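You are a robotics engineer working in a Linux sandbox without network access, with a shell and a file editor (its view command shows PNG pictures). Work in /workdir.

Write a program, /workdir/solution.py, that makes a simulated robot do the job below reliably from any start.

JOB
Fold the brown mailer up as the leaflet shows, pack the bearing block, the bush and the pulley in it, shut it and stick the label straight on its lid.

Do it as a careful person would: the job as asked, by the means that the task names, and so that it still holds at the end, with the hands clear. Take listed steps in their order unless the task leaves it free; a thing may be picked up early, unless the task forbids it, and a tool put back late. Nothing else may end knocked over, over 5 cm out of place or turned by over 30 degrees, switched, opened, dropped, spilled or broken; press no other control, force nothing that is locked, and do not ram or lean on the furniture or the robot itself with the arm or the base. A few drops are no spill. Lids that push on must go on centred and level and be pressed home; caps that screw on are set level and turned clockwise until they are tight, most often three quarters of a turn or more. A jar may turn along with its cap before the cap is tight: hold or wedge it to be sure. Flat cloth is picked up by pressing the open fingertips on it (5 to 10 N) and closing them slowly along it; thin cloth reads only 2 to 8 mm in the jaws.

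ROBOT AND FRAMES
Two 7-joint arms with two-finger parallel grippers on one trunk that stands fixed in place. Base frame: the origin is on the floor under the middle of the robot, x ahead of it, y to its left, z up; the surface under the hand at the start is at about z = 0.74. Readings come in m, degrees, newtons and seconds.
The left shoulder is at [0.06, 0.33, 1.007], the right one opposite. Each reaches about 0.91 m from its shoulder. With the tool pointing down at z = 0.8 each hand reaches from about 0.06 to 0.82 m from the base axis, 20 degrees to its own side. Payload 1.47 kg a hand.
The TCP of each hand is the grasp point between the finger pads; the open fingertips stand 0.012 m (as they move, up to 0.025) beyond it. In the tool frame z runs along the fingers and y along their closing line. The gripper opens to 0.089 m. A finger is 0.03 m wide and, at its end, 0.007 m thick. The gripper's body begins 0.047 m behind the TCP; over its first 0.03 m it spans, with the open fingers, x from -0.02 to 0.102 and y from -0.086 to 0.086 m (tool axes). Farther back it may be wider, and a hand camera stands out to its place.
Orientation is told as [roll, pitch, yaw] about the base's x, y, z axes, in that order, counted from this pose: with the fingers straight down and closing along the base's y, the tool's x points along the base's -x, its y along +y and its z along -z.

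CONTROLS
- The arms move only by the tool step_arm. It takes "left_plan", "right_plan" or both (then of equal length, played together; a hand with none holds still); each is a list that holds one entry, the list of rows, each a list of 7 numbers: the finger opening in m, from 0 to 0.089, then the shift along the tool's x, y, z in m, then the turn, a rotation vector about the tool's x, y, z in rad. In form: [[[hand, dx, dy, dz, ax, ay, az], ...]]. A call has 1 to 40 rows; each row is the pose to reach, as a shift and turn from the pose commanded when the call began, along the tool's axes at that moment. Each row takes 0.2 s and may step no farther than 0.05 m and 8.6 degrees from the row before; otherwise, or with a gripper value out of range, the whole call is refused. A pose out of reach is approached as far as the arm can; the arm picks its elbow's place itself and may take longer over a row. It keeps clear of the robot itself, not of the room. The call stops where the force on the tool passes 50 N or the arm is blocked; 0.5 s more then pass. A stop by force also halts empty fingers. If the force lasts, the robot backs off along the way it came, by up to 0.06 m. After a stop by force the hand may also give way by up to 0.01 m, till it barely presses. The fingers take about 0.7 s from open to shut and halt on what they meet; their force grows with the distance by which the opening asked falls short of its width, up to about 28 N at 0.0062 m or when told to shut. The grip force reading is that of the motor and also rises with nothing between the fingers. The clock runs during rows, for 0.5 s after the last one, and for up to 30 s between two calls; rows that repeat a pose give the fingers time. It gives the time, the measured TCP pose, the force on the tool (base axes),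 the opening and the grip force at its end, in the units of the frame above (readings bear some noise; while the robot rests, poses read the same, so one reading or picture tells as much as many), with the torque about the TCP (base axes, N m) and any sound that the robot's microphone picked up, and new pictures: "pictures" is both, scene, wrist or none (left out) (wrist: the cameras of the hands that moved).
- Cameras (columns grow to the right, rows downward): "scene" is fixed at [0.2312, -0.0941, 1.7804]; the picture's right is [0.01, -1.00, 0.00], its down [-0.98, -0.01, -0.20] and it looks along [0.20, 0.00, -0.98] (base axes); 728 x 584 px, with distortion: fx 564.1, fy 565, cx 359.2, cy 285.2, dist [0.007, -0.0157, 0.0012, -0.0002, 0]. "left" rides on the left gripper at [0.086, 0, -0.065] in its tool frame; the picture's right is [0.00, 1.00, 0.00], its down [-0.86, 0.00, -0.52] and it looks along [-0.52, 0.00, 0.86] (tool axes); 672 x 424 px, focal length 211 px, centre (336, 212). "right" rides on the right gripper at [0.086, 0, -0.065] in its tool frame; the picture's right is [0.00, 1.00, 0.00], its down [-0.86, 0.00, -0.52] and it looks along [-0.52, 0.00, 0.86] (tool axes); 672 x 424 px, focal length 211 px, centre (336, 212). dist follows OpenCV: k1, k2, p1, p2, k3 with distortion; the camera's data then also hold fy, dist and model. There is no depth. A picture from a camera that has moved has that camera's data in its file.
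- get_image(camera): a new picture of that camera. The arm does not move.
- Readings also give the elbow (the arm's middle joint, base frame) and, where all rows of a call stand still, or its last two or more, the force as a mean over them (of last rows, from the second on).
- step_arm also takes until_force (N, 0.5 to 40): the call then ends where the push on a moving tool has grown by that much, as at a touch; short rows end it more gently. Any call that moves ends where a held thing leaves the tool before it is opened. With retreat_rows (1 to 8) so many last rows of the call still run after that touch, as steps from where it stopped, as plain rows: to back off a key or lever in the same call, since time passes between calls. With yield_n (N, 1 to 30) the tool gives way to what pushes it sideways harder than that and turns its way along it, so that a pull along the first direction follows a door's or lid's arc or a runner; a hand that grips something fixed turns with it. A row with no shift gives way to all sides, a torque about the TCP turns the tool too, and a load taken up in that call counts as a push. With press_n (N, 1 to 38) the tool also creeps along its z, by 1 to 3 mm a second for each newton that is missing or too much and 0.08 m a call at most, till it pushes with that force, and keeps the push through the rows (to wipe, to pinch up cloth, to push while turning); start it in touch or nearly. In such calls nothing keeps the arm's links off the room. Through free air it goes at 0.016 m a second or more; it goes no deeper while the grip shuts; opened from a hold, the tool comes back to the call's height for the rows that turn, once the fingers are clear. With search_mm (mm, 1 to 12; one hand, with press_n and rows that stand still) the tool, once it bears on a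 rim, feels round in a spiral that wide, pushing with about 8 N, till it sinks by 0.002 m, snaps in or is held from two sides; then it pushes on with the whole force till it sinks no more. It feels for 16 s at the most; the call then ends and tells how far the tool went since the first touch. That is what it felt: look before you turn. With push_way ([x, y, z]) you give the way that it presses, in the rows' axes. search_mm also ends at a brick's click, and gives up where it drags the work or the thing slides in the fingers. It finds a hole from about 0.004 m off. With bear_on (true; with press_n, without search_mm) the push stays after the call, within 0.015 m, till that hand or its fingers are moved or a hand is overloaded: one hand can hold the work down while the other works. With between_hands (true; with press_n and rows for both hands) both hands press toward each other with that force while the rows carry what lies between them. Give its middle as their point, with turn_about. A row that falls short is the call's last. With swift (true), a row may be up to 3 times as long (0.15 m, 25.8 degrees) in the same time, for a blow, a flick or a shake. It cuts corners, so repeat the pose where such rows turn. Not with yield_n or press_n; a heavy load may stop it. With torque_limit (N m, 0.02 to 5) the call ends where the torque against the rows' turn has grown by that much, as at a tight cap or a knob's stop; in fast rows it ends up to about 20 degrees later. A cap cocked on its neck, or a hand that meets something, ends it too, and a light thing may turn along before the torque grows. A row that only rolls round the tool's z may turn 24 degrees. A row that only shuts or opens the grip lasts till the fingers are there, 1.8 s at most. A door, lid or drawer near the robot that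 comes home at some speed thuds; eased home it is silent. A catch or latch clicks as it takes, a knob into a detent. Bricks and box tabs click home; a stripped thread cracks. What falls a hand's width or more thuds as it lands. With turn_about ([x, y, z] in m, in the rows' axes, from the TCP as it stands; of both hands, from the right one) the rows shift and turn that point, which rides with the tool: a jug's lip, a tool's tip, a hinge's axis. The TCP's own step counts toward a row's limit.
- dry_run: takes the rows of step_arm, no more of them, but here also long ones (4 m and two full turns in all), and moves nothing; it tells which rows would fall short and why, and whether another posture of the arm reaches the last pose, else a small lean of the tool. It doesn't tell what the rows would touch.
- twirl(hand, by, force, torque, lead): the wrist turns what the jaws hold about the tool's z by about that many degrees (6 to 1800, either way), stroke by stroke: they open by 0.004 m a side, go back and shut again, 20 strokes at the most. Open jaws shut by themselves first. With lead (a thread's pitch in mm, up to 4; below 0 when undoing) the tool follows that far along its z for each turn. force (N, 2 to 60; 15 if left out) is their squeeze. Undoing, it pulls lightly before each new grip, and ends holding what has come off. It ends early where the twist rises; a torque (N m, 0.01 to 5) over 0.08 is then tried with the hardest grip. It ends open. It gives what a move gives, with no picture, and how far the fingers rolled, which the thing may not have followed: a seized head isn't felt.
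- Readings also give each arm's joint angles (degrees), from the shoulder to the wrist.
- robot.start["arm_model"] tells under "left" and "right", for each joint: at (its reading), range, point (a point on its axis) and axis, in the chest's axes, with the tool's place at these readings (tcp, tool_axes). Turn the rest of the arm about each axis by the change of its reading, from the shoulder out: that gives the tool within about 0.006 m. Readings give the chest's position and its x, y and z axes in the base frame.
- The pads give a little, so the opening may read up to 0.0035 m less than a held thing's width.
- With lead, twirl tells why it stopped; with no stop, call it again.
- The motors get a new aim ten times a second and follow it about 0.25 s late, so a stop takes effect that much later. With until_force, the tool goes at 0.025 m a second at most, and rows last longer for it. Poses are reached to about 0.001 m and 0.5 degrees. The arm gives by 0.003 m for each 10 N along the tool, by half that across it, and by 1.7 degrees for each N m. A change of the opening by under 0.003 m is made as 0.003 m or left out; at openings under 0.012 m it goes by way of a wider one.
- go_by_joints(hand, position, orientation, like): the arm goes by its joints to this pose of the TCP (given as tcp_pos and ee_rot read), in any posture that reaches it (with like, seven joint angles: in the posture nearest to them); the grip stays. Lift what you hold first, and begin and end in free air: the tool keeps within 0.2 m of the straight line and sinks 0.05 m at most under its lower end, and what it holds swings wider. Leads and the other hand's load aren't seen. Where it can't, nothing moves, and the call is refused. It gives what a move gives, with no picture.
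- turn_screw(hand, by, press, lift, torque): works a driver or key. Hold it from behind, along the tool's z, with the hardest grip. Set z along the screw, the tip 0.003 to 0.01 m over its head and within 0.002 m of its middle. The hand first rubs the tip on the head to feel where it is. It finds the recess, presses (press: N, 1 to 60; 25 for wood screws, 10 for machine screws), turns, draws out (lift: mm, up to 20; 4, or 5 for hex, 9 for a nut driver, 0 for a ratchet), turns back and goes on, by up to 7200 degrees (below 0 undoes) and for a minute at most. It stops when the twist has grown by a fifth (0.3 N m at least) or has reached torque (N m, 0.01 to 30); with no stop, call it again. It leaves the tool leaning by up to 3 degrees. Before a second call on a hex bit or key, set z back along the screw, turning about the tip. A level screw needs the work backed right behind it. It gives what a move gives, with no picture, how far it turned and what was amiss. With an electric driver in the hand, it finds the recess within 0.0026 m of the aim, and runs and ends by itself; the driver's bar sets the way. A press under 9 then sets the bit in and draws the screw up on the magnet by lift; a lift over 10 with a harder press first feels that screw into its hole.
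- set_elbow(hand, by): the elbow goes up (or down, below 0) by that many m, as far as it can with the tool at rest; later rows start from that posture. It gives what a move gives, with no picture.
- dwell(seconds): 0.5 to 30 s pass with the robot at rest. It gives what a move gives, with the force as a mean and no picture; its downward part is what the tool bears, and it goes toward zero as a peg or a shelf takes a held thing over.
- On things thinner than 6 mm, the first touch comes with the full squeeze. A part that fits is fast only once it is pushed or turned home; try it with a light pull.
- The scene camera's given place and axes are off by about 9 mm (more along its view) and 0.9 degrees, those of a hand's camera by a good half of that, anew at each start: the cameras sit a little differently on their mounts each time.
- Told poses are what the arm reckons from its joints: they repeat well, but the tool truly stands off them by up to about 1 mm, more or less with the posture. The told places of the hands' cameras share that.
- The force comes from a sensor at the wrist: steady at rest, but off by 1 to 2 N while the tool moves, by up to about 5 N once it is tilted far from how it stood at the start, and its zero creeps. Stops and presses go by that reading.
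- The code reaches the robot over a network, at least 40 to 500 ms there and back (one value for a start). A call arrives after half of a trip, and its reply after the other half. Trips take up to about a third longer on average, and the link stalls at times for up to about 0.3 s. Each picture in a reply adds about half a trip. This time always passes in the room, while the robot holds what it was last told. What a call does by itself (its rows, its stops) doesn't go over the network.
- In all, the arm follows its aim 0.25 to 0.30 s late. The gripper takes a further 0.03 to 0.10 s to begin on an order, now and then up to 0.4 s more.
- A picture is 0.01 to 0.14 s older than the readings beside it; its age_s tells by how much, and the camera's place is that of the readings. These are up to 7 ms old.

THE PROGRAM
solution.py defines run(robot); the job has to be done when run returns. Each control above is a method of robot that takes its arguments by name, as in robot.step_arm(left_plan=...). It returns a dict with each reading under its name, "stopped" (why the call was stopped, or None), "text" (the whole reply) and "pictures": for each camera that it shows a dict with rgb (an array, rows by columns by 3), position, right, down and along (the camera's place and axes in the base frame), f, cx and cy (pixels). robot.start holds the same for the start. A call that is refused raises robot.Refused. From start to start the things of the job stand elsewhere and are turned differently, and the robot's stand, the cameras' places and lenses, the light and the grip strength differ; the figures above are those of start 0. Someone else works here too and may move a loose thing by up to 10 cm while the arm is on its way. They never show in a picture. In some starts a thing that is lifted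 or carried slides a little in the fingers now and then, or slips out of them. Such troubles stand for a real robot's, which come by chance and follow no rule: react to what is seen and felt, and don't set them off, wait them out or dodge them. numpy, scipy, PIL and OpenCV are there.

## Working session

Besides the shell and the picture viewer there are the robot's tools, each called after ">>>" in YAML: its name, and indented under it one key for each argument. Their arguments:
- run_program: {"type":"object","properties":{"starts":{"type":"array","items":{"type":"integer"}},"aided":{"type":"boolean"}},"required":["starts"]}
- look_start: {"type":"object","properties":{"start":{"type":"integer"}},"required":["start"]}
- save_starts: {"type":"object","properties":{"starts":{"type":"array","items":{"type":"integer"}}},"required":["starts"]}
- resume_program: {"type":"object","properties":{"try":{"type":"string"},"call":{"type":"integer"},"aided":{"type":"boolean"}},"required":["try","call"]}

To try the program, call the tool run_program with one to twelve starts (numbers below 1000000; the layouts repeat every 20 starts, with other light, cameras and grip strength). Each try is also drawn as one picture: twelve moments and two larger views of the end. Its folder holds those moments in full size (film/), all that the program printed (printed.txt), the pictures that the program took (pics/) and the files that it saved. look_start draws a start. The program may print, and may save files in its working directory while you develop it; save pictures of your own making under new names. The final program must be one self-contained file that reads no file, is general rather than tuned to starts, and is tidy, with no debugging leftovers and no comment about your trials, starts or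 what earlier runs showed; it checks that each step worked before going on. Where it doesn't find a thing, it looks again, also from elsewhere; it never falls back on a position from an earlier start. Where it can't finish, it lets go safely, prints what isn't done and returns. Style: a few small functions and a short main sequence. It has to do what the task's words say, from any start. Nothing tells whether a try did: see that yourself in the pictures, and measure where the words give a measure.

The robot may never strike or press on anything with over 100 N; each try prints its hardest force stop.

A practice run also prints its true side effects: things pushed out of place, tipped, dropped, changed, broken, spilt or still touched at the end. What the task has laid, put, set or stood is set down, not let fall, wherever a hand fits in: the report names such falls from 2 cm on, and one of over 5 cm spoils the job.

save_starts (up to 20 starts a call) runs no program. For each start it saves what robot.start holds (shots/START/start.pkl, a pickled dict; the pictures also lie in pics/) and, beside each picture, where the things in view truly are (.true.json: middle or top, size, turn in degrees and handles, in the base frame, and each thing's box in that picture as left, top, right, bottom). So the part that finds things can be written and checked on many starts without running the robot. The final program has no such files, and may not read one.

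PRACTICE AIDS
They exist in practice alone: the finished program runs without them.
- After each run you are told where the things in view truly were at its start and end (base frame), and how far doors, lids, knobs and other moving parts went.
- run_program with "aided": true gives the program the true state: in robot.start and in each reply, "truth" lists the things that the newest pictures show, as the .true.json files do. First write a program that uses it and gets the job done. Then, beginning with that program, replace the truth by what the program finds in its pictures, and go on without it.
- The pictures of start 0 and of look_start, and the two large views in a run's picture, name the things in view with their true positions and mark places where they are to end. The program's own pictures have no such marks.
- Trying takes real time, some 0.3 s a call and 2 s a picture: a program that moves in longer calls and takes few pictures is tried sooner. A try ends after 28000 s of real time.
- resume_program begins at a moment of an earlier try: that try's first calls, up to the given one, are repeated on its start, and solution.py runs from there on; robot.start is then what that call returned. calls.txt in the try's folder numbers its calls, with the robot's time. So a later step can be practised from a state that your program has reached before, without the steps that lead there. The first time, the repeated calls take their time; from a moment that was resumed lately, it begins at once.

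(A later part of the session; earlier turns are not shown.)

```bash
cd /workdir && cat dev/side.py dev/pack.py dev/lid.py dev/m4.py dev/rectlib.py
```

```text
def corner_stance(hand, box, x, z, opening, lean, finger):
    """Stance with the pad's tip of the outer (1) or inner (-1) finger at (x, z)."""
    cos, sin = heading(lean)
    stance = box.stance(hand, x - finger * opening / 2 * cos, 0, 0, AHEAD, (lean, 0), opening)
    stance[2] += z + finger * opening / 2 * sin - (7 + opening / 2) * abs(sin)
    return stance
def lift_flap(hand, box, force=8, angle=54):
    def stance(lift, out=0.0, up=0.0):
        return corner_stance(hand, box, 165 + 64.3 * heading(lift)[0] + out, 64.3 * heading(lift)[1] + 0.6 + up, 24, 10, 1)
    def push(lift):
        return force * (heading(lift)[0] * box.direction(hand, 1, 0) + vec(0, 0, heading(lift)[1]))
    hand.go(stance(0, 8, 80), stance(0, 8, 10), rest=2)
    hand.tare()
    hand.go((stance(0, 8), 6), (stance(0, 1), 2.5))
    hand.bear(push(0) + vec(0, 0, 1.5), 1.3)
    felt(hand, box, 'bite')
    offset = hand.stance[:3] - stance(0)[:3] + hand.give(push(0))
    hand.go(*[stance(a) + np.r_[offset - hand.give(push(0.6 * a)), 0, 0, 0, 0] for a in np.linspace(0, angle, 7)[1:]], step=12, rest=2)
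    felt(hand, box, 'pried')
    hand.go(stance(angle, 4, 4), stance(angle, 18, 10), stance(0, 30, 60))
def draw_walls(hand, box):
    def stance(x, z, opening, force=0):
        return box.stance(hand, x, 0, z, OUTWARD, (0, 0), opening) - np.r_[hand.give(vec(0, 0, force)), 0, 0, 0, 0]
    hand.go(stance(103, 110, 66), stance(103, 72, 66), rest=2)
    hand.tare()
    hand.go(stance(103, 63, 66), stance(103, 56, 66, 8), step=5, rest=2)
    felt(hand, box, 'on ears')
    hand.go(*[stance(*a) for a in ((102, 53, 48, 10), (100, 49, 30, 13), (98, 46, 16, 18))], step=3, rest=2)
    felt(hand, box, 'drawn'); peek(hand.rig, 'scene', ''); peek(hand.rig, hand.name, '')
def roll_side(hand, box):
    def outer(x, z, opening=36, lean=20):
        return corner_stance(hand, box, x, z, opening, lean, 1)
    def arc(a, r):
        return outer(*(vec(98.3, 1.5) + r * heading(a)))
    def over(a, *rest):
        return outer(*(vec(96.5, 71.3) + 47 * heading(a)), *rest)
    def inner(x, z, lean=0):
        return corner_stance(hand, box, x, z, 102.5 - x, lean, -1)
    hand.go(outer(240, 70), outer(236, 6), rest=2); hand.tare()
    hand.go((arc(2, 125), 5), *[(arc(a, r), 10) for a, r in ((10, 121), (20, 117), (30, 113), (45, 109))], rest=2)
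    felt(hand, box, 'raised'); peek(hand.rig, hand.name, '')
    hand.go(*[(arc(a, 109), 14) for a in (55, 65, 75)], rest=2)
    felt(hand, box, 'raised'); peek(hand.rig, hand.name, '')
    hand.go(*[(arc(a, 109), 14) for a in (85, 95, 108)], rest=2)
    felt(hand, box, 'raised'); peek(hand.rig, hand.name, '')
    hand.go(over(150, 36, 25), over(175, 36, 30), over(175, 0, 30), outer(52, 76, 0, 0), inner(51, 77, -3), inner(50, 55), inner(60, 37), step=10, rest=2)
    felt(hand, box, 'rolled'); peek(hand.rig, hand.name, '')
def astride(hand, box, inner, outer, z, force=0, y=18):
    return box.stance(hand, (inner + outer) / 2, y, z, AHEAD, (0, -32), outer - inner) - np.r_[hand.give(vec(0, 0, force)), 0, 0, 0, 0]
def seat_side(hand, box):
    st = lambda *a: astride(hand, box, *a)
    for tag, ways in (('lean', [st(64, 101, 30, 0, 12), st(70, 101, 19), st(78, 101, 18)]), ('press', [st(78, 101, 13, 15), st(68, 105, 10, 22), st(66, 105, 9, 25)]),
                      ('ease', [st(67, 103, 14), st(72, 101, 18), st(82, 101, 17), st(92, 98.5, 15)]), ('press', [st(92, 98.5, 9, 24)]), ('relax', [st(89.5, 101, 8, 24)])):
        hand.go(*ways, step=6, rest=2)
        felt(hand, box, tag); peek(hand.rig, hand.name, '')
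def unload(hand, height):
    hand.stance[:3] -= hand.give(hand.force()); hand.ease(height); hand.go(rest=2); hand.resync()
def part_pose(name):
    t = TRUTH[name]; return Frame(1000 * t['centre'][0], 1000 * t['centre'][1], 90 + wrap(t['yaw'], 180) * (name == 'bearing block'))
def pick(hand, part, width, y, lean, depth=3.5):
    hand.go(*[part.stance(hand, 0, y, z, AHEAD, (0, lean[1]), width + 30) for z in (110, 25, depth)], rest=1)
    hand.tare()
    hand.go(hand.shifted(opening=width - 9))
    felt(hand, part, 'grip')
    hand.go(hand.shifted(z=20), hand.shifted(z=110), rest=3)
    felt(hand, part, 'lifted')
def put(hand, box, x, y, width, lean, depth=3.5):
    def stance(z, opening=width - 9):
        return box.stance(hand, x + lean[0] / 57 * (z - depth) * 0.5, y, z, AHEAD, lean, opening)
    hand.go(stance(110) + np.r_[box.direction(hand, 0, -30), 0, 0, 0, 0], stance(75), stance(depth + 22), rest=2)
    hand.tare()
    touched = hand.go(stance(depth - 1), step=4, until_force=3)
    felt(hand, box, 'put %s' % touched)
    hand.go(hand.shifted(opening=width + 6))
    felt(hand, box, 'open')
    hand.go(stance(60, width + 6), stance(110, width + 6) + np.r_[box.direction(hand, 0, -40), 0, 0, 0, 0])
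def pack(rig, box):
    L = rig.left
    for name, width, x, y, off, lean in (('bearing block', 38, 50, 3, -9, (-9, -5)), ('bush', 30, 0, 23, 0, (0, -18)), ('pulley', 50, -45, -9, 0, (9, -3))):
        pick(L, part_pose(name), width, off, lean)
        put(L, box, x, y + off, width, lean)
        box = peek(rig, 'left', name)
        t = TRUTH[name]; print(name, turned(1000 * vec(*t['centre'][:2]) - box.origin, -box.yaw), t['centre'][2], t['yaw'], t['tilt'])
    return box
def centred(hand, box, x, y, z, *rest):
    stance = box.stance(hand, x, y, z, *rest)
    stance[2] = TABLE + z
    return stance
def hold_wall(hand, box):
    hand.go(astride(hand, box, 70, 115, 90), astride(hand, box, 78, 108, 24), astride(hand, box, 92, 98.5, 20), rest=2)
    hand.tare()
    hand.go(astride(hand, box, 92, 98.5, 8, 12), step=6, rest=2); felt(hand, box, 'hold')
def bend_tuck(hand, box, end=120):
    def stance(angle, x=62, opening=5):
        cos, sin = heading(angle)
        return centred(hand, box, x, 52 - 33 * sin, 169 + 33 * cos, INWARD + angle, (90, 0), opening)
    hand.go(stance(0, 130, 36), stance(0, 62, 36), stance(0), rest=2); hand.tare()
    felt(hand, box, 'at tuck'); peek(hand.rig, hand.name, '')
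    hand.go(*[stance(a) for a in np.linspace(0, end, 16)[1:]], rest=2)
    felt(hand, box, 'tuck bent'); peek(hand.rig, hand.name, '')
    back = 0.6 * (end - 15)
    hand.go(*[stance(a) for a in np.linspace(end, back, 5)[1:]], stance(back, 62, 24), stance(back, 150, 24))
    peek(hand.rig, hand.name, 'left')
def bend_wing(hand, box, end=180, turn=INWARD):
    def stance(angle, out=0.0):
        cos, sin = heading(angle)
        pad = 52.5 - 40 * sin + 1.5 * cos + np.interp(angle, (0, 40, 80, 100), (13, 8, 7, 0))
        opening = np.interp(angle, (100, 150, 180), (56, 27, 0)) if angle > 100 else 56
        return centred(hand, box, 93 + 40 * cos + 1.5 * sin + out, pad + opening / 2 - 2 * np.clip((angle - 150) / 30, 0, 1) * -1, 108 + out / 2, turn, (60, 0), opening)
    behind = stance(0) + np.r_[box.direction(hand, 0, 12), 0, 0, 0, 0]
    hand.go(stance(0, 60), behind + np.r_[box.direction(hand, 50, 0), 0, 0, 0, 0] + vec(0, 0, 30, 0, 0, 0, 0), behind, rest=2); hand.tare()
    peek(hand.rig, hand.name, 'behind')
    for a, b in ((0, 50), (50, 110), (110, 150), (150, end)):
        hand.go(*[stance(a) for a in np.linspace(a, b, 6)], step=12, rest=2)
        felt(hand, box, 'wing %d' % b); peek(hand.rig, hand.name, '')
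    hand.go(*[stance(a) for a in (150, 130, 110, 90, 75)], stance(75, 50), step=25)
    peek(hand.rig, hand.name, 'left')
def hold_top(hand, box, force=20):
    def stance(z, load=0):
        return corner_stance(hand, box, 96.5, z, 24, 40, -1) - np.r_[hand.give(vec(0, 0, load)), 0, 0, 0, 0]
    hand.go(stance(120) + np.r_[box.direction(hand, 50, 0), 0, 0, 0, 0], stance(76), rest=2); hand.tare()
    hand.go(stance(66), stance(65.5, force), step=5, rest=2); felt(hand, box, 'hold top')
def on_lid(lid, u, w=0.0):
    cos, sin = heading(lid)
    return vec(54 - u * sin - w * cos, 64.5 + u * cos - w * sin)
def shut_lid(hand, box, x=0):
    def behind(lid, lean, opening, up=0.0):
        y, z = on_lid(lid, 76.5, -1.5 - up) + opening / 2 * heading(lean) * (-1, 1)
        return centred(hand, box, x, y, z, OUTWARD, (0, lean), opening)
    def pinch(lid, tuck):
        cos, sin = heading(tuck)
        gap = on_lid(lid, 104.5 + 30 * cos + 1.5 * sin, 30 * sin - 1.5 * cos) - on_lid(lid, 76.5, -1.5)
        return behind(lid, np.degrees(np.arctan2(gap[1], -gap[0])), np.linalg.norm(gap))
    start = behind(0, 20, 89, 8)
    hand.go(start + vec(0, 0, 90, 0, 0, 0, 0), start, rest=2); hand.tare(); peek(hand.rig, hand.name, 'astride')
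    for tag, ways in (('30', [behind(a, 20, 89) for a in (0, 10, 20, 30)]), ('50', [behind(a, 20, 89) for a in (40, 50)]),
                      ('pinch', [behind(50, 20, 60)] + [pinch(50, t) for t in (60, 75, 90, 102, 112)]), ('in', [pinch(56, 112), pinch(62, 111), pinch(67, 107)]),
                      ('free', [behind(68, 10, 50), behind(75, 20, 45, 1), behind(82, 20, 45, 2)]), ('home', [behind(90, 20, 45, 2), behind(93, 20, 45, 2)]), ('off', [behind(90, 20, 45, 60)])):
        hand.go(*ways, step=10, rest=2)
        felt(hand, box, tag); peek(hand.rig, hand.name, '')
def show(rig, cam, tag):
    peek(rig, cam, ''); t = TRUTH['label']; print(tag, turned(1000 * vec(*t['centre'][:2]) - (475, 43), -105), t['centre'][2], t['yaw'], t['tilt'], t['foot_top_z'])
def run(robot):
    rig = Rig(robot); L, R = rig.left, rig.right
    box = Frame(475, 43, 105)
    def st(x, z, op=0, lean=55): return centred(R, box, x, 27.5, z, AHEAD, (lean, 0), op)
    def arc(a): return st(*(vec(-63.5, 65.5) + 70 * heading(a)))
    L.go(box.stance(L, 120, -110, 130, AHEAD, (10, 0), 0))
    R.go(st(-11, 160), arc(50), rest=2); R.tare(); show(rig, 'left', 'above')
    for a in (40, 28, 16, 7):
        R.go(arc(a), step=4, rest=2); felt(R, box, 'arc'); show(rig, 'left', 'arc %d' % a)
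    L.go(box.stance(L, 50, -5, 120, AHEAD, (10, 0), 0), box.stance(L, 50, -5, 76, AHEAD, (10, 0), 0), rest=2); L.tare()
    L.go(box.stance(L, 50, -5, 58, AHEAD, (10, 0), 0), step=3, until_force=5); felt(L, box, 'press'); show(rig, 'left', 'pressed')
    R.go(st(9, 77, 10), rest=2); felt(R, box, 'opened'); show(rig, 'left', 'opened')
    R.go(st(25, 80, 10), st(45, 85, 10), step=4, rest=2); felt(R, box, 'out'); show(rig, 'left', 'out')
    R.go(st(100, 130, 10)); L.ease(80); show(rig, 'left', 'free')
import cv2, numpy as np, json, glob
def rect(f,origin,ex,ey,xr,yr,s,grid=20):
    f=f.replace('.png','')
    im=cv2.imread(f+'.png'); k=json.load(open(f+'.json'))
    xs,ys=np.meshgrid(np.arange(*xr,1/s),np.arange(yr[1],yr[0],-1/s))
    P=(np.array(origin)+xs[...,None]*np.array(ex)+ys[...,None]*np.array(ey))/1000-k['position']
    w=P@k['along']; u=k['cx']+k['f']*(P@k['right'])/w; v=k['cy']+k['f']*(P@k['down'])/w
    a=cv2.remap(im,u.astype('f4'),v.astype('f4'),cv2.INTER_CUBIC)
    if grid:
        for x in range(xr[0],xr[1],grid): cv2.line(a,(int((x-xr[0])*s),0),(int((x-xr[0])*s),2000),(0,0,255)); cv2.putText(a,str(x),(int((x-xr[0])*s),15),0,0.4,(0,0,255))
        for y in range(yr[0],yr[1],grid): cv2.line(a,(0,int((yr[1]-y)*s)),(2000,int((yr[1]-y)*s)),(0,0,255)); cv2.putText(a,str(y),(2,int((yr[1]-y)*s)),0,0.4,(0,0,255))
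    return a
```

```bash
cd /workdir && ls shots/0 shots/0/pics && cat shots/0/pics/000_scene.json && python3 -c "
import json;d=json.load(open('shots/0/pics/000_scene.true.json'))
for t in d['things']: print(t)
" && cat mont.py tab.py t4.py && cat runs/069/printed.txt | head -60; ls runs/069
```

```text
shots/0:
pics
start.pkl

shots/0/pics:
000_left.json
000_left.png
000_left.true.json
000_right.json
000_right.png
000_right.true.json
000_scene.json
000_scene.png
000_scene.true.json
{"position": [0.2312, -0.0941, 1.7804], "right": [0.0129, -0.9999, 0.0], "down": [-0.9789, -0.0126, -0.2039], "along": [0.2039, 0.0026, -0.979], "f": 564.1, "cx": 359.2, "cy": 285.2, "fy": 565.0, "dist": [0.007, -0.0157, 0.0012, -0.0002, 0], "model": "radial", "age_s": 0.075}{'name': 'brown mailer', 'centre': [0.572, -0.072, 0.741], 'size': [0.196, 0.108, 0.003], 'yaw': 42.0, 'tilt': 0, 'foot_top_z': [0.74, 0.743], 'box': [296, 167, 406, 278]}
{'name': 'bearing block', 'centre': [0.329, 0.185, 0.748], 'size': [0.074, 0.038, 0.016], 'yaw': -83.0, 'tilt': 0, 'foot_top_z': [0.74, 0.756], 'box': [185, 336, 230, 363]}
{'name': 'brown mailer inside', 'top': [0.57, -0.069, 0.743], 'size': [0.152, 0.081], 'yaw': 42.0}
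{'name': 'bush', 'centre': [0.418, 0.24, 0.748], 'size': [0.042, 0.042, 0.016], 'yaw': 10.0, 'tilt': 0, 'foot_top_z': [0.74, 0.756], 'box': [170, 290, 193, 313]}
{'name': 'pulley', 'centre': [0.518, 0.296, 0.748], 'size': [0.05, 0.05, 0.016], 'yaw': -79.0, 'tilt': 0, 'foot_top_z': [0.74, 0.756], 'box': [139, 235, 169, 262]}
{'name': 'label', 'centre': [0.547, -0.437, 0.815], 'size': [0.09, 0.066, 0.0], 'yaw': -103.0, 'tilt': 0, 'foot_top_z': [0.815, 0.816], 'box': [528, 199, 585, 245]}
{'name': 'brown mailer left front ear', 'centre': [0.539, -0.214, 0.741], 'handles': [[0.523, -0.223, 0.741]], 'moves': 'turns', 'axis': [-0.66, 0.75, 0.0], 'pivot': [0.559, -0.2, 0.741], 'now': -0.0, 'shut_open': [90.0, 0.0], 'box': [407, 218, 441, 256]}
{'name': 'brown mailer left outer wall', 'centre': [0.475, -0.159, 0.741], 'moves': 'turns', 'axis': [-0.66, 0.75, 0.0], 'pivot': [0.499, -0.138, 0.741], 'now': -0.0, 'shut_open': [90.0, 0.0], 'box': [364, 240, 430, 303]}
{'name': 'brown mailer left wall top', 'centre': [0.449, -0.182, 0.741], 'moves': 'turns', 'axis': [-0.66, 0.75, 0.0], 'pivot': [0.452, -0.18, 0.741], 'now': 0.0, 'shut_open': [90.0, 0.0], 'box': [388, 265, 431, 304]}
{'name': 'brown mailer front wall', 'centre': [0.629, -0.136, 0.741], 'moves': 'turns', 'axis': [-0.75, -0.66, 0.0], 'pivot': [0.608, -0.113, 0.741], 'now': 0.0, 'shut_open': [90.0, 0.0], 'box': [339, 148, 430, 239]}
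{'name': 'brown mailer left inner wall', 'centre': [0.424, -0.205, 0.741], 'handles': [[0.406, -0.22, 0.741]], 'moves': 'turns', 'axis': [-0.66, 0.75, 0.0], 'pivot': [0.447, -0.184, 0.741], 'now': 0.0, 'shut_open': [90.0, 0.0], 'box': [390, 269, 452, 327]}
{'name': 'label feeder', 'centre': [0.596, -0.449, 0.777], 'size': [0.12, 0.118, 0.075], 'yaw': -103.0, 'tilt': 0, 'foot_top_z': [0.74, 0.815], 'box': [513, 168, 599, 236]}
{'name': 'brown mailer left back ear', 'centre': [0.428, -0.088, 0.741], 'handles': [[0.417, -0.103, 0.741]], 'moves': 'turns', 'axis': [-0.66, 0.75, 0.0], 'pivot': [0.444, -0.071, 0.741], 'now': 0.0, 'shut_open': [90.0, 0.0], 'box': [339, 277, 378, 312]}
{'name': 'brown mailer back wall', 'centre': [0.515, -0.008, 0.741], 'moves': 'turns', 'axis': [0.75, 0.66, 0.0], 'pivot': [0.536, -0.032, 0.741], 'now': -0.0, 'shut_open': [90.0, 0.0], 'box': [271, 204, 362, 298]}
{'name': 'brown mailer right front ear', 'centre': [0.717, -0.056, 0.741], 'handles': [[0.728, -0.041, 0.741]], 'moves': 'turns', 'axis': [0.66, -0.75, 0.0], 'pivot': [0.701, -0.074, 0.741], 'now': -0.0, 'shut_open': [90.0, 0.0], 'box': [325, 136, 362, 167]}
{'name': 'brown mailer tuck flap', 'centre': [0.406, 0.114, 0.741], 'handles': [[0.393, 0.129, 0.741]], 'moves': 'turns', 'axis': [0.75, 0.66, 0.0], 'pivot': [0.425, 0.093, 0.741], 'now': -0.0, 'shut_open': [90.0, 0.0], 'box': [214, 265, 289, 346]}
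import sys,glob
from PIL import Image
# usage: mont.py cols scale files...
cols=int(sys.argv[1]); sc=float(sys.argv[2]); ims=[]
for f in sys.argv[3:]:
    box=None
    if ':' in f: f,b=f.split(':'); box=tuple(map(int,b.split(',')))
    for ff in sorted(glob.glob(f)):
        im=Image.open(ff).convert('RGB')
        if box: im=im.crop(box)
        ims.append(im.resize((int(im.width*sc),int(im.height*sc)),Image.LANCZOS))
w=max(i.width for i in ims); h=max(i.height for i in ims)
W=Image.new('RGB',(w*cols,h*((len(ims)+cols-1)//cols)))
for i,im in enumerate(ims): W.paste(im,((i%cols)*w,(i//cols)*h))
W.save('/workdir/pics/a.png'); print(W.size,len(ims))
import json,pickle,glob
import numpy as np
for s in range(20):
    T={}
    for f in glob.glob(f'shots/{s}/pics/*.true.json'):
        for t in json.load(open(f))['things']: T[t['name']]=t
    d=pickle.load(open(f'shots/{s}/start.pkl','rb'))
    def f(n):
        t=T.get(n)
        return '-' if not t else f"{t['centre']} {t['yaw']:.0f}"
    print(s,'M',f('brown mailer'),T.get('brown mailer',{}).get('size'),T.get('brown mailer inside',{}).get('size'),'| B',f('bearing block'),'| u',f('bush'),'| P',f('pulley'),'| L',f('label'),'| F',f('label feeder'))
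    print('    ',d['left_tcp_pos'],d['right_tcp_pos'],d['chest position'],d['pictures']['scene']['position'],d['pictures']['scene']['f'],d['pictures']['left']['f'],d['pictures']['right']['f'],d['pictures']['left']['rgb'].shape, [T[n]['size'] for n in ('bearing block','bush','pulley','label') if n in T])
names=set()
for f in glob.glob('shots/*/pics/*.true.json'):
    for t in json.load(open(f))['things']: names.add(t['name'])
print(names)
import cv2, numpy as np, pickle, json
np.set_printoptions(precision=2,suppress=True,linewidth=200)
def pix(k,P):
    P=np.asarray(P)/1000-k['position']; w=P@np.array(k['along'])
    return np.stack([k['cx']+k['f']*(P@np.array(k['right']))/w,k['cy']+k['f']*(P@np.array(k['down']))/w],-1).astype('f4')
crops=[]
for s in range(20):
    d=pickle.load(open(f'shots/{s}/start.pkl','rb'))
    k=d['pictures']['left']; T={t['name']:t for c in ('left','right','scene') for t in json.load(open(f'shots/{s}/pics/000_{c}.true.json'))['things']}
    xs,ys=np.meshgrid(np.arange(400,700,6.),np.arange(-450,500,6.))
    top=cv2.remap(k['rgb'],pix(k,np.stack([xs,ys,740+0*xs],-1)),None,cv2.INTER_LINEAR).reshape(-1,3)
    white=np.median(top[top[:,2]>=np.percentile(top[:,2],60)],0)
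    im=cv2.GaussianBlur(k['rgb'].astype('f4')/white.astype('f4'),(0,0),0.8)
    L=np.log(im+0.03); rb=L[...,0]-L[...,2]; rg=L[...,0]-L[...,1]; gb=L[...,1]-L[...,2]
    def at(P): return pix(k,P).round().astype(int)
    u,v=at(1000*np.array(T['brown mailer']['centre'])); c=im[v-4:v+5,u-4:u+5].mean((0,1)); 
    u,v=at(1000*np.array(T['bush']['centre'])); b=im[v-10:v+11,u-10:u+11].reshape(-1,3); g=gb[v-10:v+11,u-10:u+11].ravel(); bb=b[g>=np.percentile(g,85)].mean(0)
    crops.append(cv2.resize(k['rgb'][v-20:v+20,u-20:u+20,::-1],(120,120),interpolation=cv2.INTER_CUBIC))
    tb=im[...,2]>0.75
    f=lambda c:np.array([np.log((c[0]+.03)/(c[1]+.03)),np.log((c[1]+.03)/(c[2]+.03))])
    print(s,white,'card',c,f(c),'brass',bb,f(bb),'table rb',np.percentile(rb[tb],[2,50,98]))
cv2.imwrite('pics/a.png',np.vstack([np.hstack(crops[:10]),np.hstack(crops[10:])]))
im=cv2.imread('runs/064_start16/pics/279_left.png')[...,::-1].astype('f4'); w=im[60:100,280:400].mean((0,1)); print(w)
for n,(u,v) in dict(front=(220,178),floor=(290,215),back=(280,260),lid=(270,340),side=(185,240),finger=(250,310),floorgreen=(40,350),feeder=(570,270)).items():
    c=im[v-2:v+3,u-2:u+3].mean((0,1))/w; print(n,c,f(c))cat: runs/069/printed.txt: No such file or directory
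ls: cannot access 'runs/069': No such file or directory
```

View /workdir/start0/pics/000_scene.png

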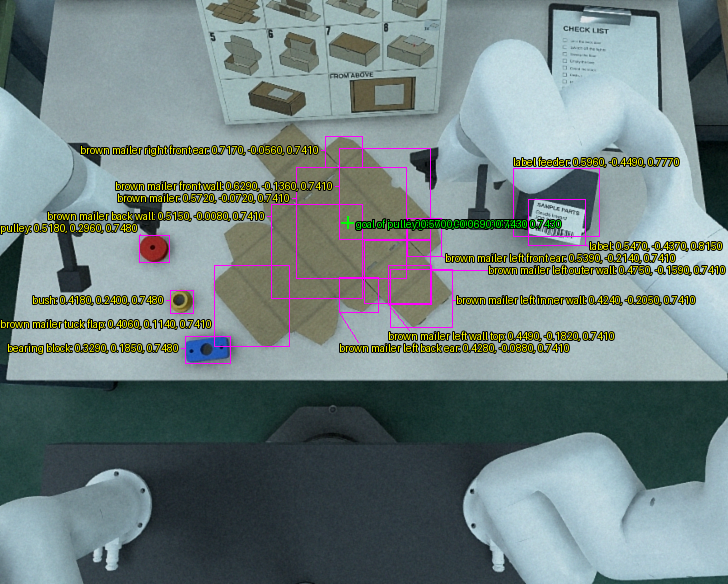

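```bash
cd /workdir && ls runs | tail -5; ls runs/068* runs/069*; cat runs/069*/printed.txt | head -40; python3 tab.py | cut -c1-330; ls pics
```

```text
065_start16
066_start16
067_start16
068_start16
069_start16
runs/068_start16:
calls.txt
film
film.png
pics
printed.txt
solution.py

runs/069_start16:
calls.txt
film
film.png
pics
printed.txt
solution.py
above [35.43  0.86] 0.84 -74.0 43 [0.808, 0.871]
   arc: tip [-10.4  28.8] 111.5 err [-0.5  1.3  1. ] F [0.3 0.1] 0.3 op 0.3
arc 40 [28.15  0.74] 0.833 -74.0 41 [0.802, 0.863]
   arc: tip [-2.4 28. ] 99.4 err [-0.7  0.5  1. ] F [ 0.3 -0. ] 0.3 op 0.3
arc 28 [23.77 -0.16] 0.827 -75.0 31 [0.802, 0.851]
   arc: tip [ 2.9 28.6] 85.4 err [-0.9  1.1  0.6] F [ 0.2 -0.1] 0.4 op 0.3
arc 16 [21.58 -0.61] 0.82 -76.0 20 [0.802, 0.837]
   arc: tip [ 5.6 28.7] 74.3 err [-0.4  1.2  0.2] F [ 0.2 -0.2] 0.3 op 0.3
arc 7 [20.61 -0.35] 0.814 -76.0 4 [0.802, 0.826]
   press: tip [49.4 -4.7] 64.8 err [0. 0. 0.] F [0.7 0.8] 2.0 op 0.0
pressed [19.65 -0.09] 0.814 -76.0 8 [0.802, 0.826]
   opened: tip [ 8.5 28.8] 77.3 err [-0.5  1.3  0.3] F [ 0.7 -0.3] 0.2 op 9.9
opened [16.04  1.91] 0.817 -76.0 19 [0.802, 0.832]
   out: tip [44.2 28.2] 85.5 err [-0.8  0.7  0.5] F [ 0.5 -0.1] 0.1 op 9.9
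out [15.08  2.17] 0.804 -77.0 2 [0.802, 0.806]
  posture t=586 left [-52, -3, 79, 130, 16, 45, 32]
free [15.08  2.17] 0.804 -77.0 2 [0.802, 0.806]
0 M [0.572, -0.072, 0.741] 42 [0.196, 0.108, 0.003] [0.152, 0.081] | B [0.329, 0.185, 0.748] -83 | u [0.418, 0.24, 0.748] 10 | P [0.518, 0.296, 0.748] -79 | L [0.547, -0.437, 0.815] -103 | F [0.596, -0.449, 0.777] -103
     [0.4623, 0.2267, 1.0712] [0.5604, -0.2459, 0.9844] [0.0, -0.0001, 1.0072] [ 0.2312 -0.0941  1.7804] 564.1 211.1 211.1 (424, 672, 3) [[0.074, 0.038, 0.016], [0.042, 0.042, 0.016], [0.05, 0.05, 0.016], [0.09, 0.066, 0.0]]
1 M [0.484, -0.053, 0.741] 29 [0.196, 0.108, 0.003] [0.152, 0.081] | B [0.358, 0.299, 0.748] 106 | u [0.582, 0.371, 0.748] 116 | P [0.556, 0.282, 0.748] 98 | L [0.542, -0.422, 0.815] -76 | F -
     [0.4788, 0.2226, 1.0075] [0.4499, -0.1068, 1.002] [0.0002, -0.0002, 1.0069] [ 0.0661 -0.6715  1.4554] 792.1 211.1 211.1 (424, 672, 3) [[0.074, 0.038, 0.016], [0.042, 0.042, 0.016], [0.05, 0.05, 0.016], [0.09, 0.066, 0.0]]
2 M [0.572, 0.009, 0.741] 157 [0.196, 0.108, 0.003] [0.152, 0.081] | B [0.687, 0.416, 0.748] 42 | u [0.48, 0.245, 0.748] -42 | P [0.708, 0.242, 0.748] -138 | L [0.603, -0.288, 0.815] -111 | F -
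     [0.3846, 0.2576, 1.0647] [0.38, -0.0954, 1.0842] [0.0, 0.0, 1.007] [ 0.1192 -0.8703  1.6122] 792.1 211.1 211.1 (424, 672, 3) [[0.074, 0.038, 0.016], [0.042, 0.042, 0.016], [0.05, 0.05, 0.016], [0.09, 0.066, 0.0]]
3 M [0.386, -0.068, 0.741] -94 [0.196, 0.108, 0.003] [0.152, 0.081] | B [0.295, 0.192, 0.748] 160 | u [0.443, 0.233, 0.748] -167 | P [0.587, 0.106, 0.748] 22 | L [0.448, -0.363, 0.815] -109 | F -
     [0.429, 0.1735, 1.0247] [0.4214, -0.1917, 1.0479] [0.0002, 0.0002, 1.0069] [ 0.1344 -1.0661  1.5936] 792.1 211.1 211.1 (424, 672, 3) [[0.074, 0.038, 0.016], [0.042, 0.042, 0.016], [0.05, 0.05, 0.016], [0.09, 0.066, 0.0]]
4 M [0.404, 0.135, 0.741] -104 [0.196, 0.108, 0.003] [0.152, 0.081] | B [0.618, 0.259, 0.748] -12 | u [0.514, 0.471, 0.748] -173 | P [0.353, 0.366, 0.748] 162 | L [0.559, -0.231, 0.815] -73 | F [0.607, -0.217, 0.777] -73
     [0.4307, 0.4745, 1.0681] [0.4622, -0.0252, 0.9788] [-0.0001, 0.0, 1.007] [0.3738 0.874  1.4163] 550.8 211.1 211.1 (424, 672, 3) [[0.074, 0.038, 0.016], [0.042, 0.042, 0.016], [0.05, 0.05, 0.016], [0.09, 0.066, 0.0]]
5 M [0.485, -0.012, 0.741] -73 [0.196, 0.108, 0.003] [0.152, 0.081] | B [0.387, 0.309, 0.748] -117 | u [0.554, 0.287, 0.748] 137 | P [0.643, 0.234, 0.748] -88 | L [0.573, -0.361, 0.815] -52 | F [0.612, -0.33, 0.777] -52
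     [0.4372, 0.305, 1.0473] [0.621, -0.2037, 0.9829] [0.0001, -0.0001, 1.0072] [ 0.3442 -0.804   1.4105] 792.1 211.1 211.1 (424, 672, 3) [[0.074, 0.038, 0.016], [0.042, 0.042, 0.016], [0.05, 0.05, 0.016], [0.09, 0.066, 0.0]]
6 M [0.453, 0.035, 0.741] -140 [0.196, 0.108, 0.003] [0.152, 0.081] | B [0.381, 0.26, 0.748] -55 | u [0.471, 0.285, 0.748] -31 | P [0.623, 0.231, 0.748] 140 | L [0.443, -0.448, 0.815] -106 | F -
     [0.3783, 0.2665, 1.0803] [0.4532, -0.0942, 1.0412] [0.0001, -0.0001, 1.007] [0.3673 0.5715 1.5539] 586.8 211.1 211.1 (424, 672, 3) [[0.074, 0.038, 0.016], [0.042, 0.042, 0.016], [0.05, 0.05, 0.016], [0.09, 0.066, 0.0]]
7 M [0.413, 0.143, 0.741] -58 [0.196, 0.108, 0.003] [0.152, 0.081] | B [0.47, 0.55, 0.748] -89 | u [0.34, 0.579, 0.748] -97 | P [0.451, 0.467, 0.748] 1 | L [0.407, -0.296, 0.815] -68 | F -
     [0.4456, 0.4595, 1.0601] [0.4626, 0.0145, 1.0805] [-0.0002, 0.0, 1.0071] [ 0.257  -0.0556  1.8401] 688.5 211.1 211.1 (424, 672, 3) [[0.074, 0.038, 0.016], [0.042, 0.042, 0.016], [0.05, 0.05, 0.016], [0.09, 0.066, 0.0]]
8 M [0.448, -0.14, 0.741] -103 [0.196, 0.108, 0.003] [0.152, 0.081] | B [0.615, 0.338, 0.748] 77 | u [0.685, 0.202, 0.748] -19 | P [0.569, 0.095, 0.748] -25 | L [0.522, -0.477, 0.815] -80 | F [0.571, -0.468, 0.777] -80
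     [0.4214, 0.1918, 1.0822] [0.5043, -0.3204, 0.9995] [-0.0, -0.0, 1.007] [0.3734 0.7172 1.3848] 600.7 211.1 211.1 (424, 672, 3) [[0.074, 0.038, 0.016], [0.042, 0.042, 0.016], [0.05, 0.05, 0.016], [0.09, 0.066, 0.0]]
9 M [0.481, -0.018, 0.741] 7 [0.196, 0.108, 0.003] [0.152, 0.081] | B [0.335, 0.265, 0.748] -49 | u [0.349, 0.419, 0.748] -90 | P [0.576, 0.288, 0.748] -41 | L [0.31, -0.226, 0.815] -118 | F [0.354, -0.25, 0.777] -118
     [0.365, 0.2837, 1.0799] [0.499, -0.0704, 1.0435] [0.0001, -0.0001, 1.0069] [0.3275 1.075  1.6564] 792.1 211.1 211.1 (424, 672, 3) [[0.074, 0.038, 0.016], [0.042, 0.042, 0.016], [0.05, 0.05, 0.016], [0.09, 0.066, 0.0]]
10 M [0.51, -0.021, 0.741] -50 [0.196, 0.108, 0.003] [0.152, 0.081] | B [0.502, 0.297, 0.748] 163 | u [0.575, 0.398, 0.748] 177 | P [0.629, 0.259, 0.748] 34 | L [0.432, -0.435, 0.815] -96 | F -
     [0.399, 0.2346, 1.0573] [0.4822, -0.092, 1.0044] [-0.0001, 0.0001, 1.0069] [ 0.1232 -0.6504  1.4868] 706.5 211.1 211.1 (424, 672, 3) [[0.074, 0.038, 0.016], [0.042, 0.042, 0.016], [0.05, 0.05, 0.016], [0.09, 0.066, 0.0]]
11 M [0.422, 0.001, 0.741] -145 [0.196, 0.108, 0.003] [0.152, 0.081] | B [0.544, 0.201, 0.748] 149 | u [0.281, 0.262, 0.748] -123 | P [0.616, 0.336, 0.748] -85 | L [0.469, -0.401, 0.815] -66 | F -
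     [0.4072, 0.2198, 1.0319] [0.3835, -0.0799, 1.066] [0.0002, 0.0001, 1.0071] [ 0.2069 -0.957   1.7847] 792.1 211.1 211.1 (424, 672, 3) [[0.074, 0.038, 0.016], [0.042, 0.042, 0.016], [0.05, 0.05, 0.016], [0.09, 0.066, 0.0]]
12 M [0.482, -0.031, 0.741] -120 [0.196, 0.108, 0.003] [0.152, 0.081] | B [0.622, 0.339, 0.748] 115 | u [0.578, 0.216, 0.748] 62 | P [0.433, 0.304, 0.748] -125 | L [0.448, -0.394, 0.815] -55 | F -
     [0.406, 0.2216, 1.0531] [0.4478, -0.1137, 1.0534] [0.0003, 0.0, 1.007] [ 0.1913 -0.632   1.5584] 707.6 211.1 211.1 (424, 672, 3) [[0.074, 0.038, 0.016], [0.042, 0.042, 0.016], [0.05, 0.05, 0.016], [0.09, 0.066, 0.0]]
13 M [0.539, 0.003, 0.741] 87 [0.196, 0.108, 0.003] [0.152, 0.081] | B [0.393, 0.309, 0.748] 70 | u [0.334, 0.391, 0.748] 81 | P [0.44, 0.409, 0.748] 122 | L [0.331, -0.193, 0.815] -116 | F -
     [0.4434, 0.2974, 1.0441] [0.4633, -0.0082, 1.0702] [0.0001, -0.0001, 1.0069] [ 0.4063 -0.6831  1.4855] 587.0 211.1 211.1 (424, 672, 3) [[0.074, 0.038, 0.016], [0.042, 0.042, 0.016], [0.05, 0.05, 0.016], [0.09, 0.066, 0.0]]
14 M [0.552, 0.094, 0.741] -175 [0.196, 0.108, 0.003] [0.152, 0.081] | B [0.454, 0.525, 0.748] 24 | u [0.461, 0.366, 0.748] -88 | P [0.339, 0.305, 0.748] 75 | L [0.389, -0.309, 0.815] -108 | F -
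     [0.3838, 0.3491, 1.0859] [0.5105, -0.0614, 1.0313] [0.0001, 0.0001, 1.0071] [0.0966 1.0226 1.7743] 730.7 211.1 211.1 (424, 672, 3) [[0.074, 0.038, 0.016], [0.042, 0.042, 0.016], [0.05, 0.05, 0.016], [0.09, 0.066, 0.0]]
15 M [0.573, 0.14, 0.741] -176 [0.196, 0.108, 0.003] [0.152, 0.081] | B [0.442, 0.297, 0.748] 139 | u [0.389, 0.485, 0.748] -39 | P [0.536, 0.415, 0.748] -47 | L [0.417, -0.259, 0.815] -124 | F -
     [0.4619, 0.413, 0.9772] [0.4621, -0.0251, 1.0578] [0.0, 0.0, 1.0069] [ 0.1606 -0.5872  1.4683] 718.2 211.1 211.1 (424, 672, 3) [[0.074, 0.038, 0.016], [0.042, 0.042, 0.016], [0.05, 0.05, 0.016], [0.09, 0.066, 0.0]]
16 M [0.513, 0.027, 0.741] 136 [0.196, 0.108, 0.003] [0.152, 0.081] | B [0.321, 0.324, 0.748] 22 | u [0.435, 0.433, 0.748] 132 | P [0.582, 0.345, 0.748] -136 | L [0.416, -0.36, 0.815] -90 | F -
     [0.3787, 0.2668, 1.0851] [0.5011, -0.0952, 1.0475] [-0.0, 0.0, 1.0072] [ 0.2759 -0.6273  1.5332] 704.4 211.1 211.1 (424, 672, 3) [[0.074, 0.038, 0.016], [0.042, 0.042, 0.016], [0.05, 0.05, 0.016], [0.09, 0.066, 0.0]]
17 M [0.473, 0.022, 0.741] -86 [0.196, 0.108, 0.003] [0.152, 0.081] | B [0.496, 0.302, 0.748] 92 | u [0.608, 0.188, 0.748] 167 | P [0.346, 0.29, 0.748] -176 | L [0.515, -0.321, 0.815] -123 | F -
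     [0.3993, 0.234, 1.0563] [0.494, -0.0844, 1.0636] [-0.0001, 0.0, 1.0072] [ 0.1852 -0.747   1.3848] 697.4 211.1 211.1 (424, 672, 3) [[0.074, 0.038, 0.016], [0.042, 0.042, 0.016], [0.05, 0.05, 0.016], [0.09, 0.066, 0.0]]
18 M [0.49, -0.035, 0.741] -7 [0.196, 0.108, 0.003] [0.152, 0.081] | B [0.387, 0.312, 0.748] -57 | u [0.37, 0.204, 0.748] 98 | P [0.563, 0.298, 0.748] 87 | L [0.507, -0.349, 0.815] -120 | F -
     [0.4526, 0.2914, 1.0043] [0.4296, -0.1722, 1.0497] [-0.0001, -0.0, 1.0071] [ 0.2786 -0.815   1.3595] 723.9 211.1 211.1 (424, 672, 3) [[0.074, 0.038, 0.016], [0.042, 0.042, 0.016], [0.05, 0.05, 0.016], [0.09, 0.066, 0.0]]
19 M [0.647, -0.042, 0.741] 120 [0.196, 0.108, 0.003] [0.152, 0.081] | B [0.566, 0.269, 0.748] 114 | u [0.539, 0.378, 0.748] 115 | P [0.692, 0.225, 0.748] -62 | L [0.595, -0.381, 0.815] -84 | F -
     [0.4139, 0.2071, 1.0404] [0.4499, -0.1089, 1.015] [-0.0001, -0.0001, 1.007] [0.3263 0.983  1.6355] 764.2 211.1 211.1 (424, 672, 3) [[0.074, 0.038, 0.016], [0.042, 0.042, 0.016], [0.05, 0.05, 0.016], [0.09, 0.066, 0.0]]
{'brown mailer', 'brown mailer inside', 'brown mailer left wall top', 'brown mailer left outer wall', 'label feeder', 'brown mailer right front ear', 'brown mailer right inner wall', 'bearing block', 'brown mailer right lid wing', 'brown mailer left front ear', 'brown mailer right back ear', 'brown mailer lid', 'brown mailer rig
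a.png
all0.png
all1.png
leaf1.png
leaf5.png
leafs.png
```

```bash
cd /workdir && python3 mont.py 4 0.62 "shots/[0-9]/pics/000_scene.png:0,0,728,450" "shots/1[0-9]/pics/000_scene.png:0,0,728,450"
```

```text
(1804, 1395) 20
```

View /workdir/pics/a.png

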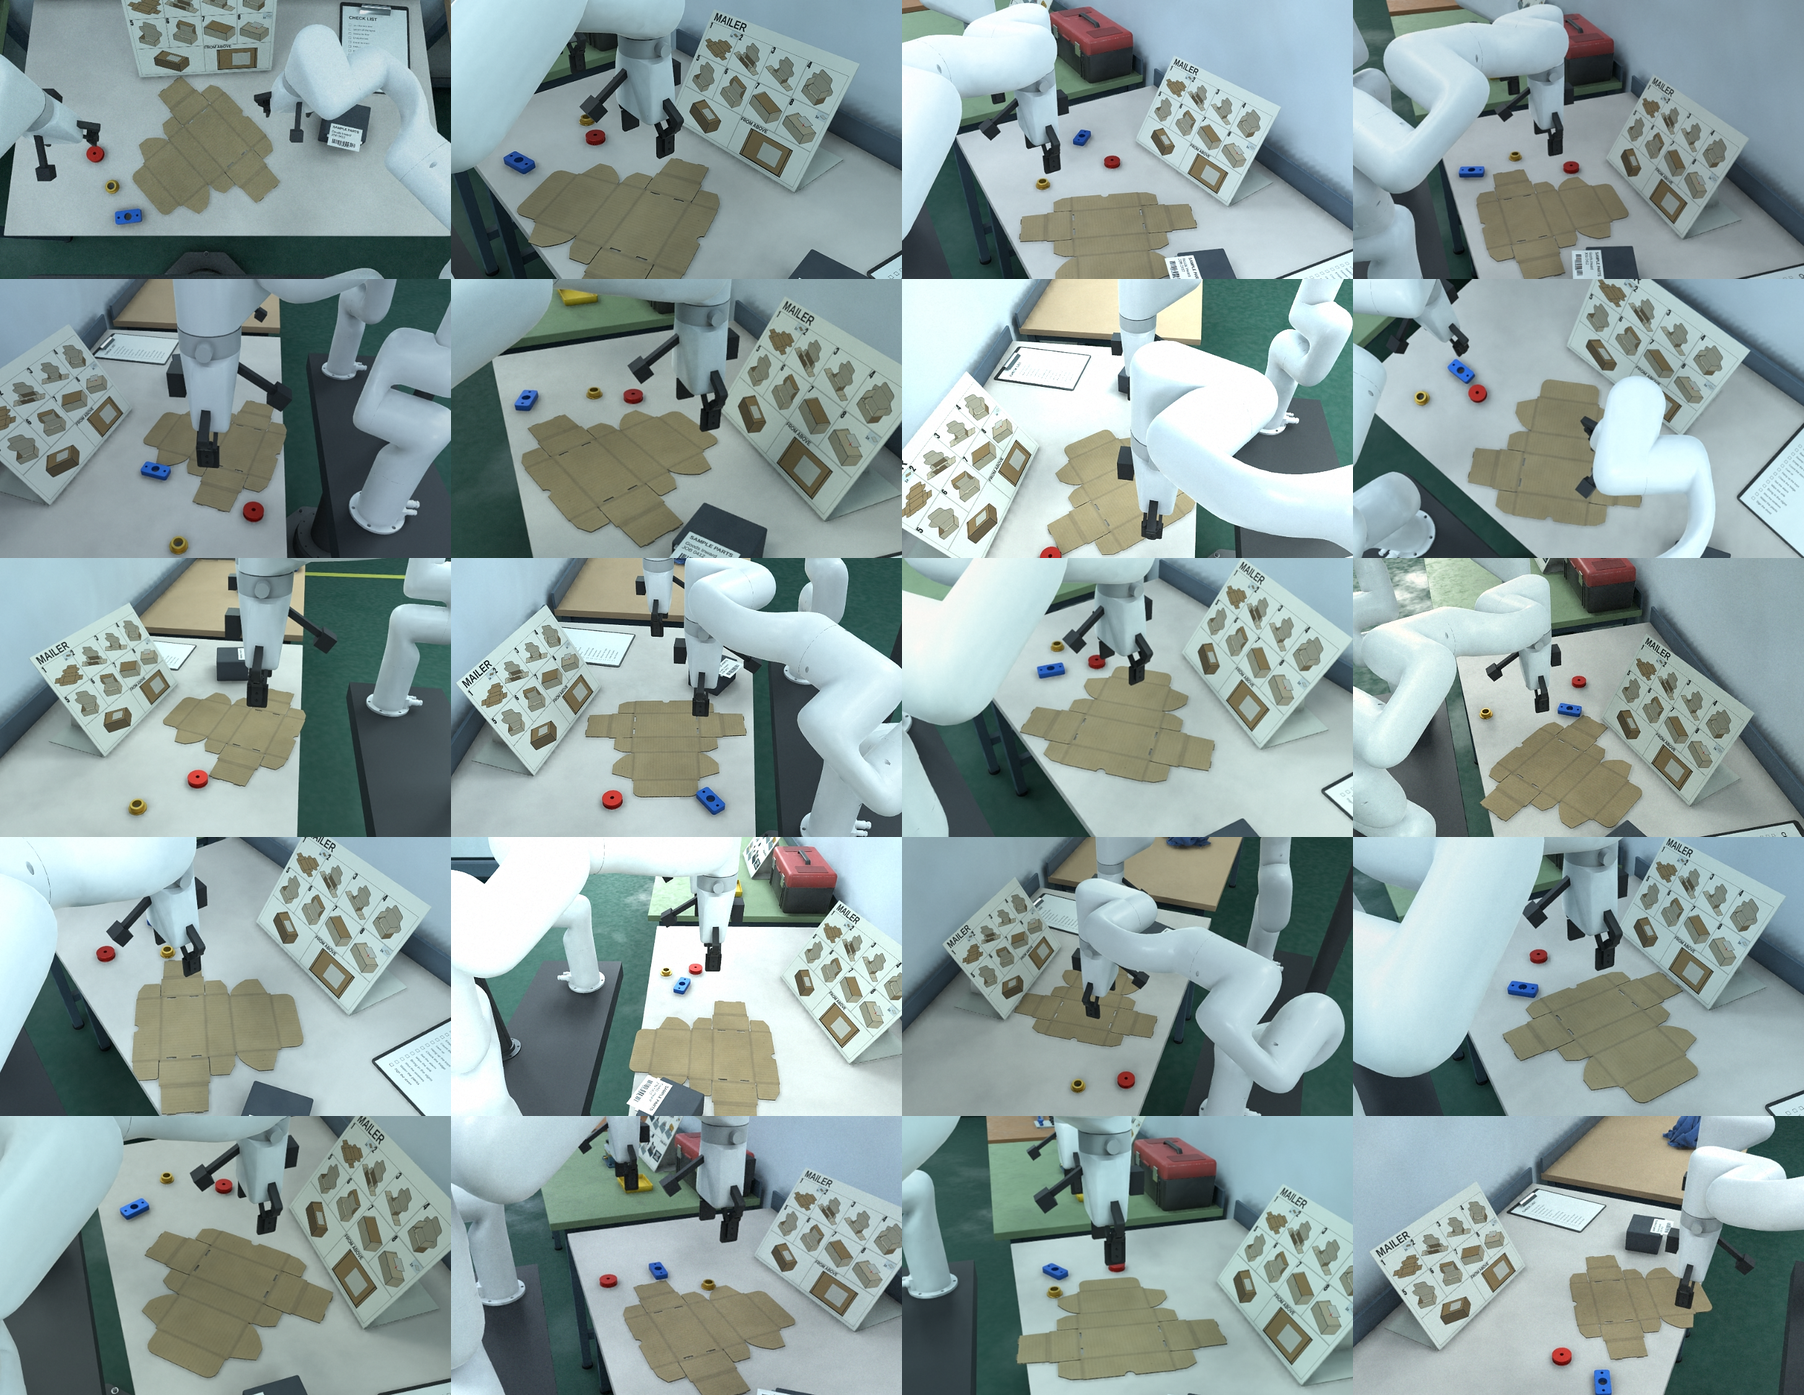

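View /workdir/pics/leaf1.png

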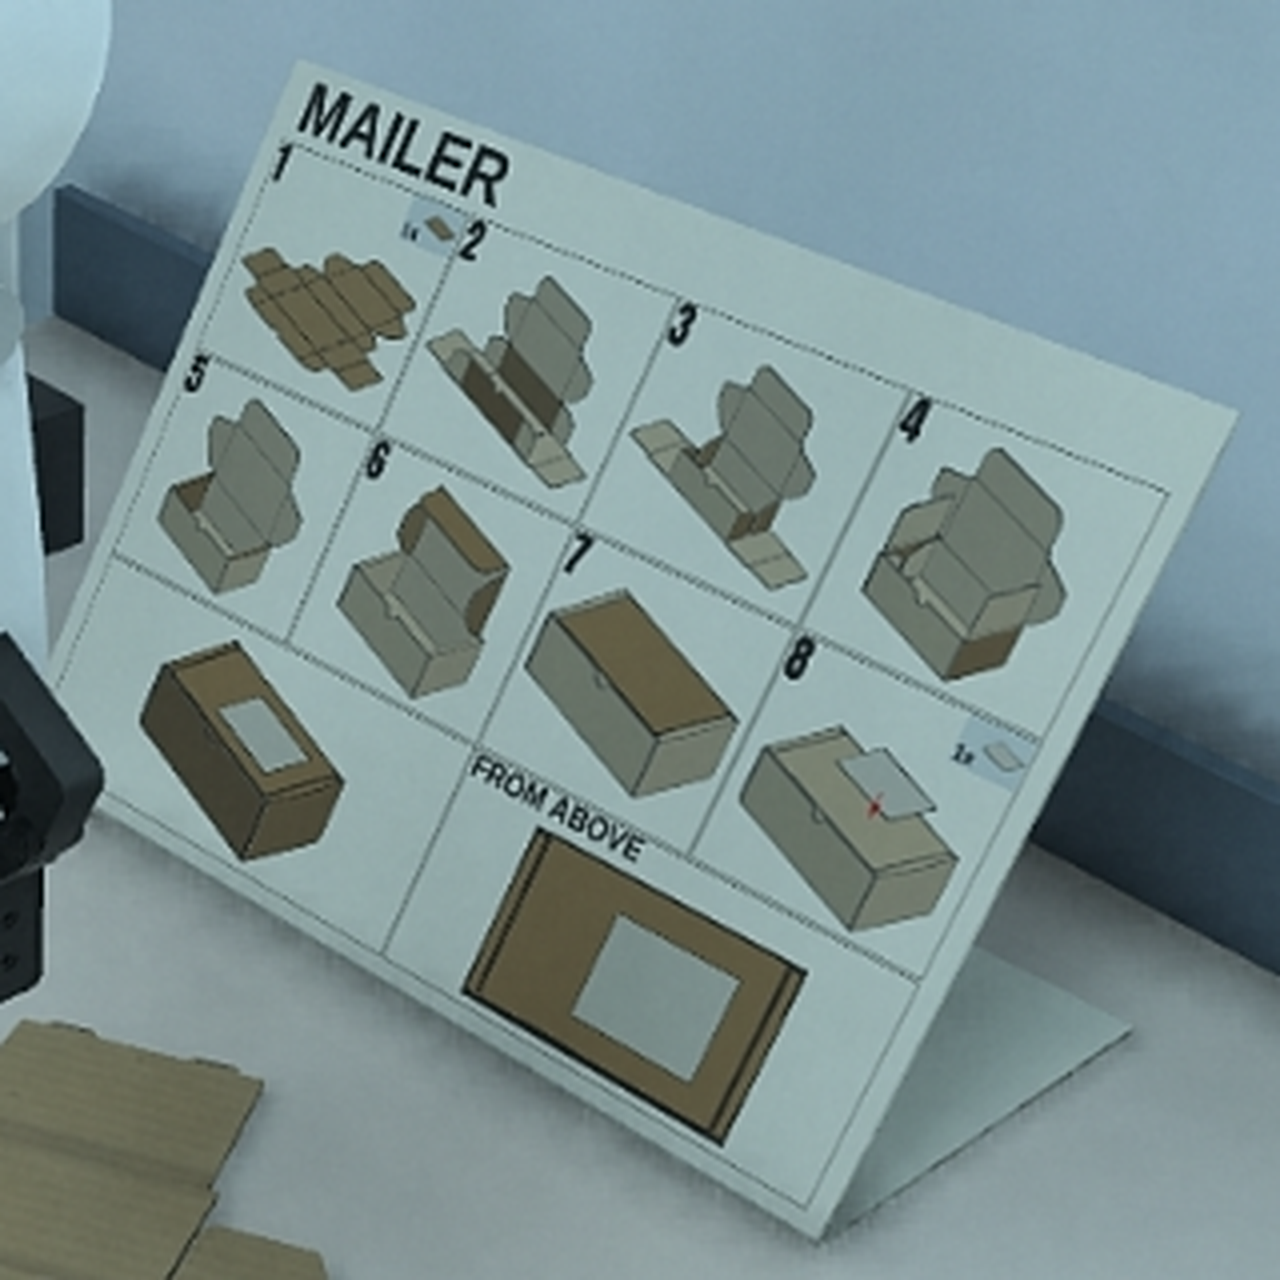

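```bash
cd /workdir && python3 mont.py 2 1.0 "shots/[0347]/pics/000_left.png" "shots/[0347]/pics/000_right.png"; ls runs/065_start16/pics | head -50; tail -5 runs/065_start16/calls.txt
```

```text
(1344, 1696) 8
251_scene.json
251_scene.png
252_left.json
252_left.png
260_left.json
260_left.png
269_left.json
269_left.png
278_left.json
278_left.png
281_right.json
281_right.png
284_right.json
284_right.png
287_right.json
287_right.png
289_right.json
289_right.png
291_right.json
291_right.png
293_right.json
293_right.png
295_right.json
295_right.png
297_right.json
297_right.png
300_right.json
300_right.png
302_right.json
302_right.png
246 438.9 s get_image
247 441.4 s step_arm
248 441.7 s get_image
249 444.2 s step_arm
250 444.4 s get_image
```

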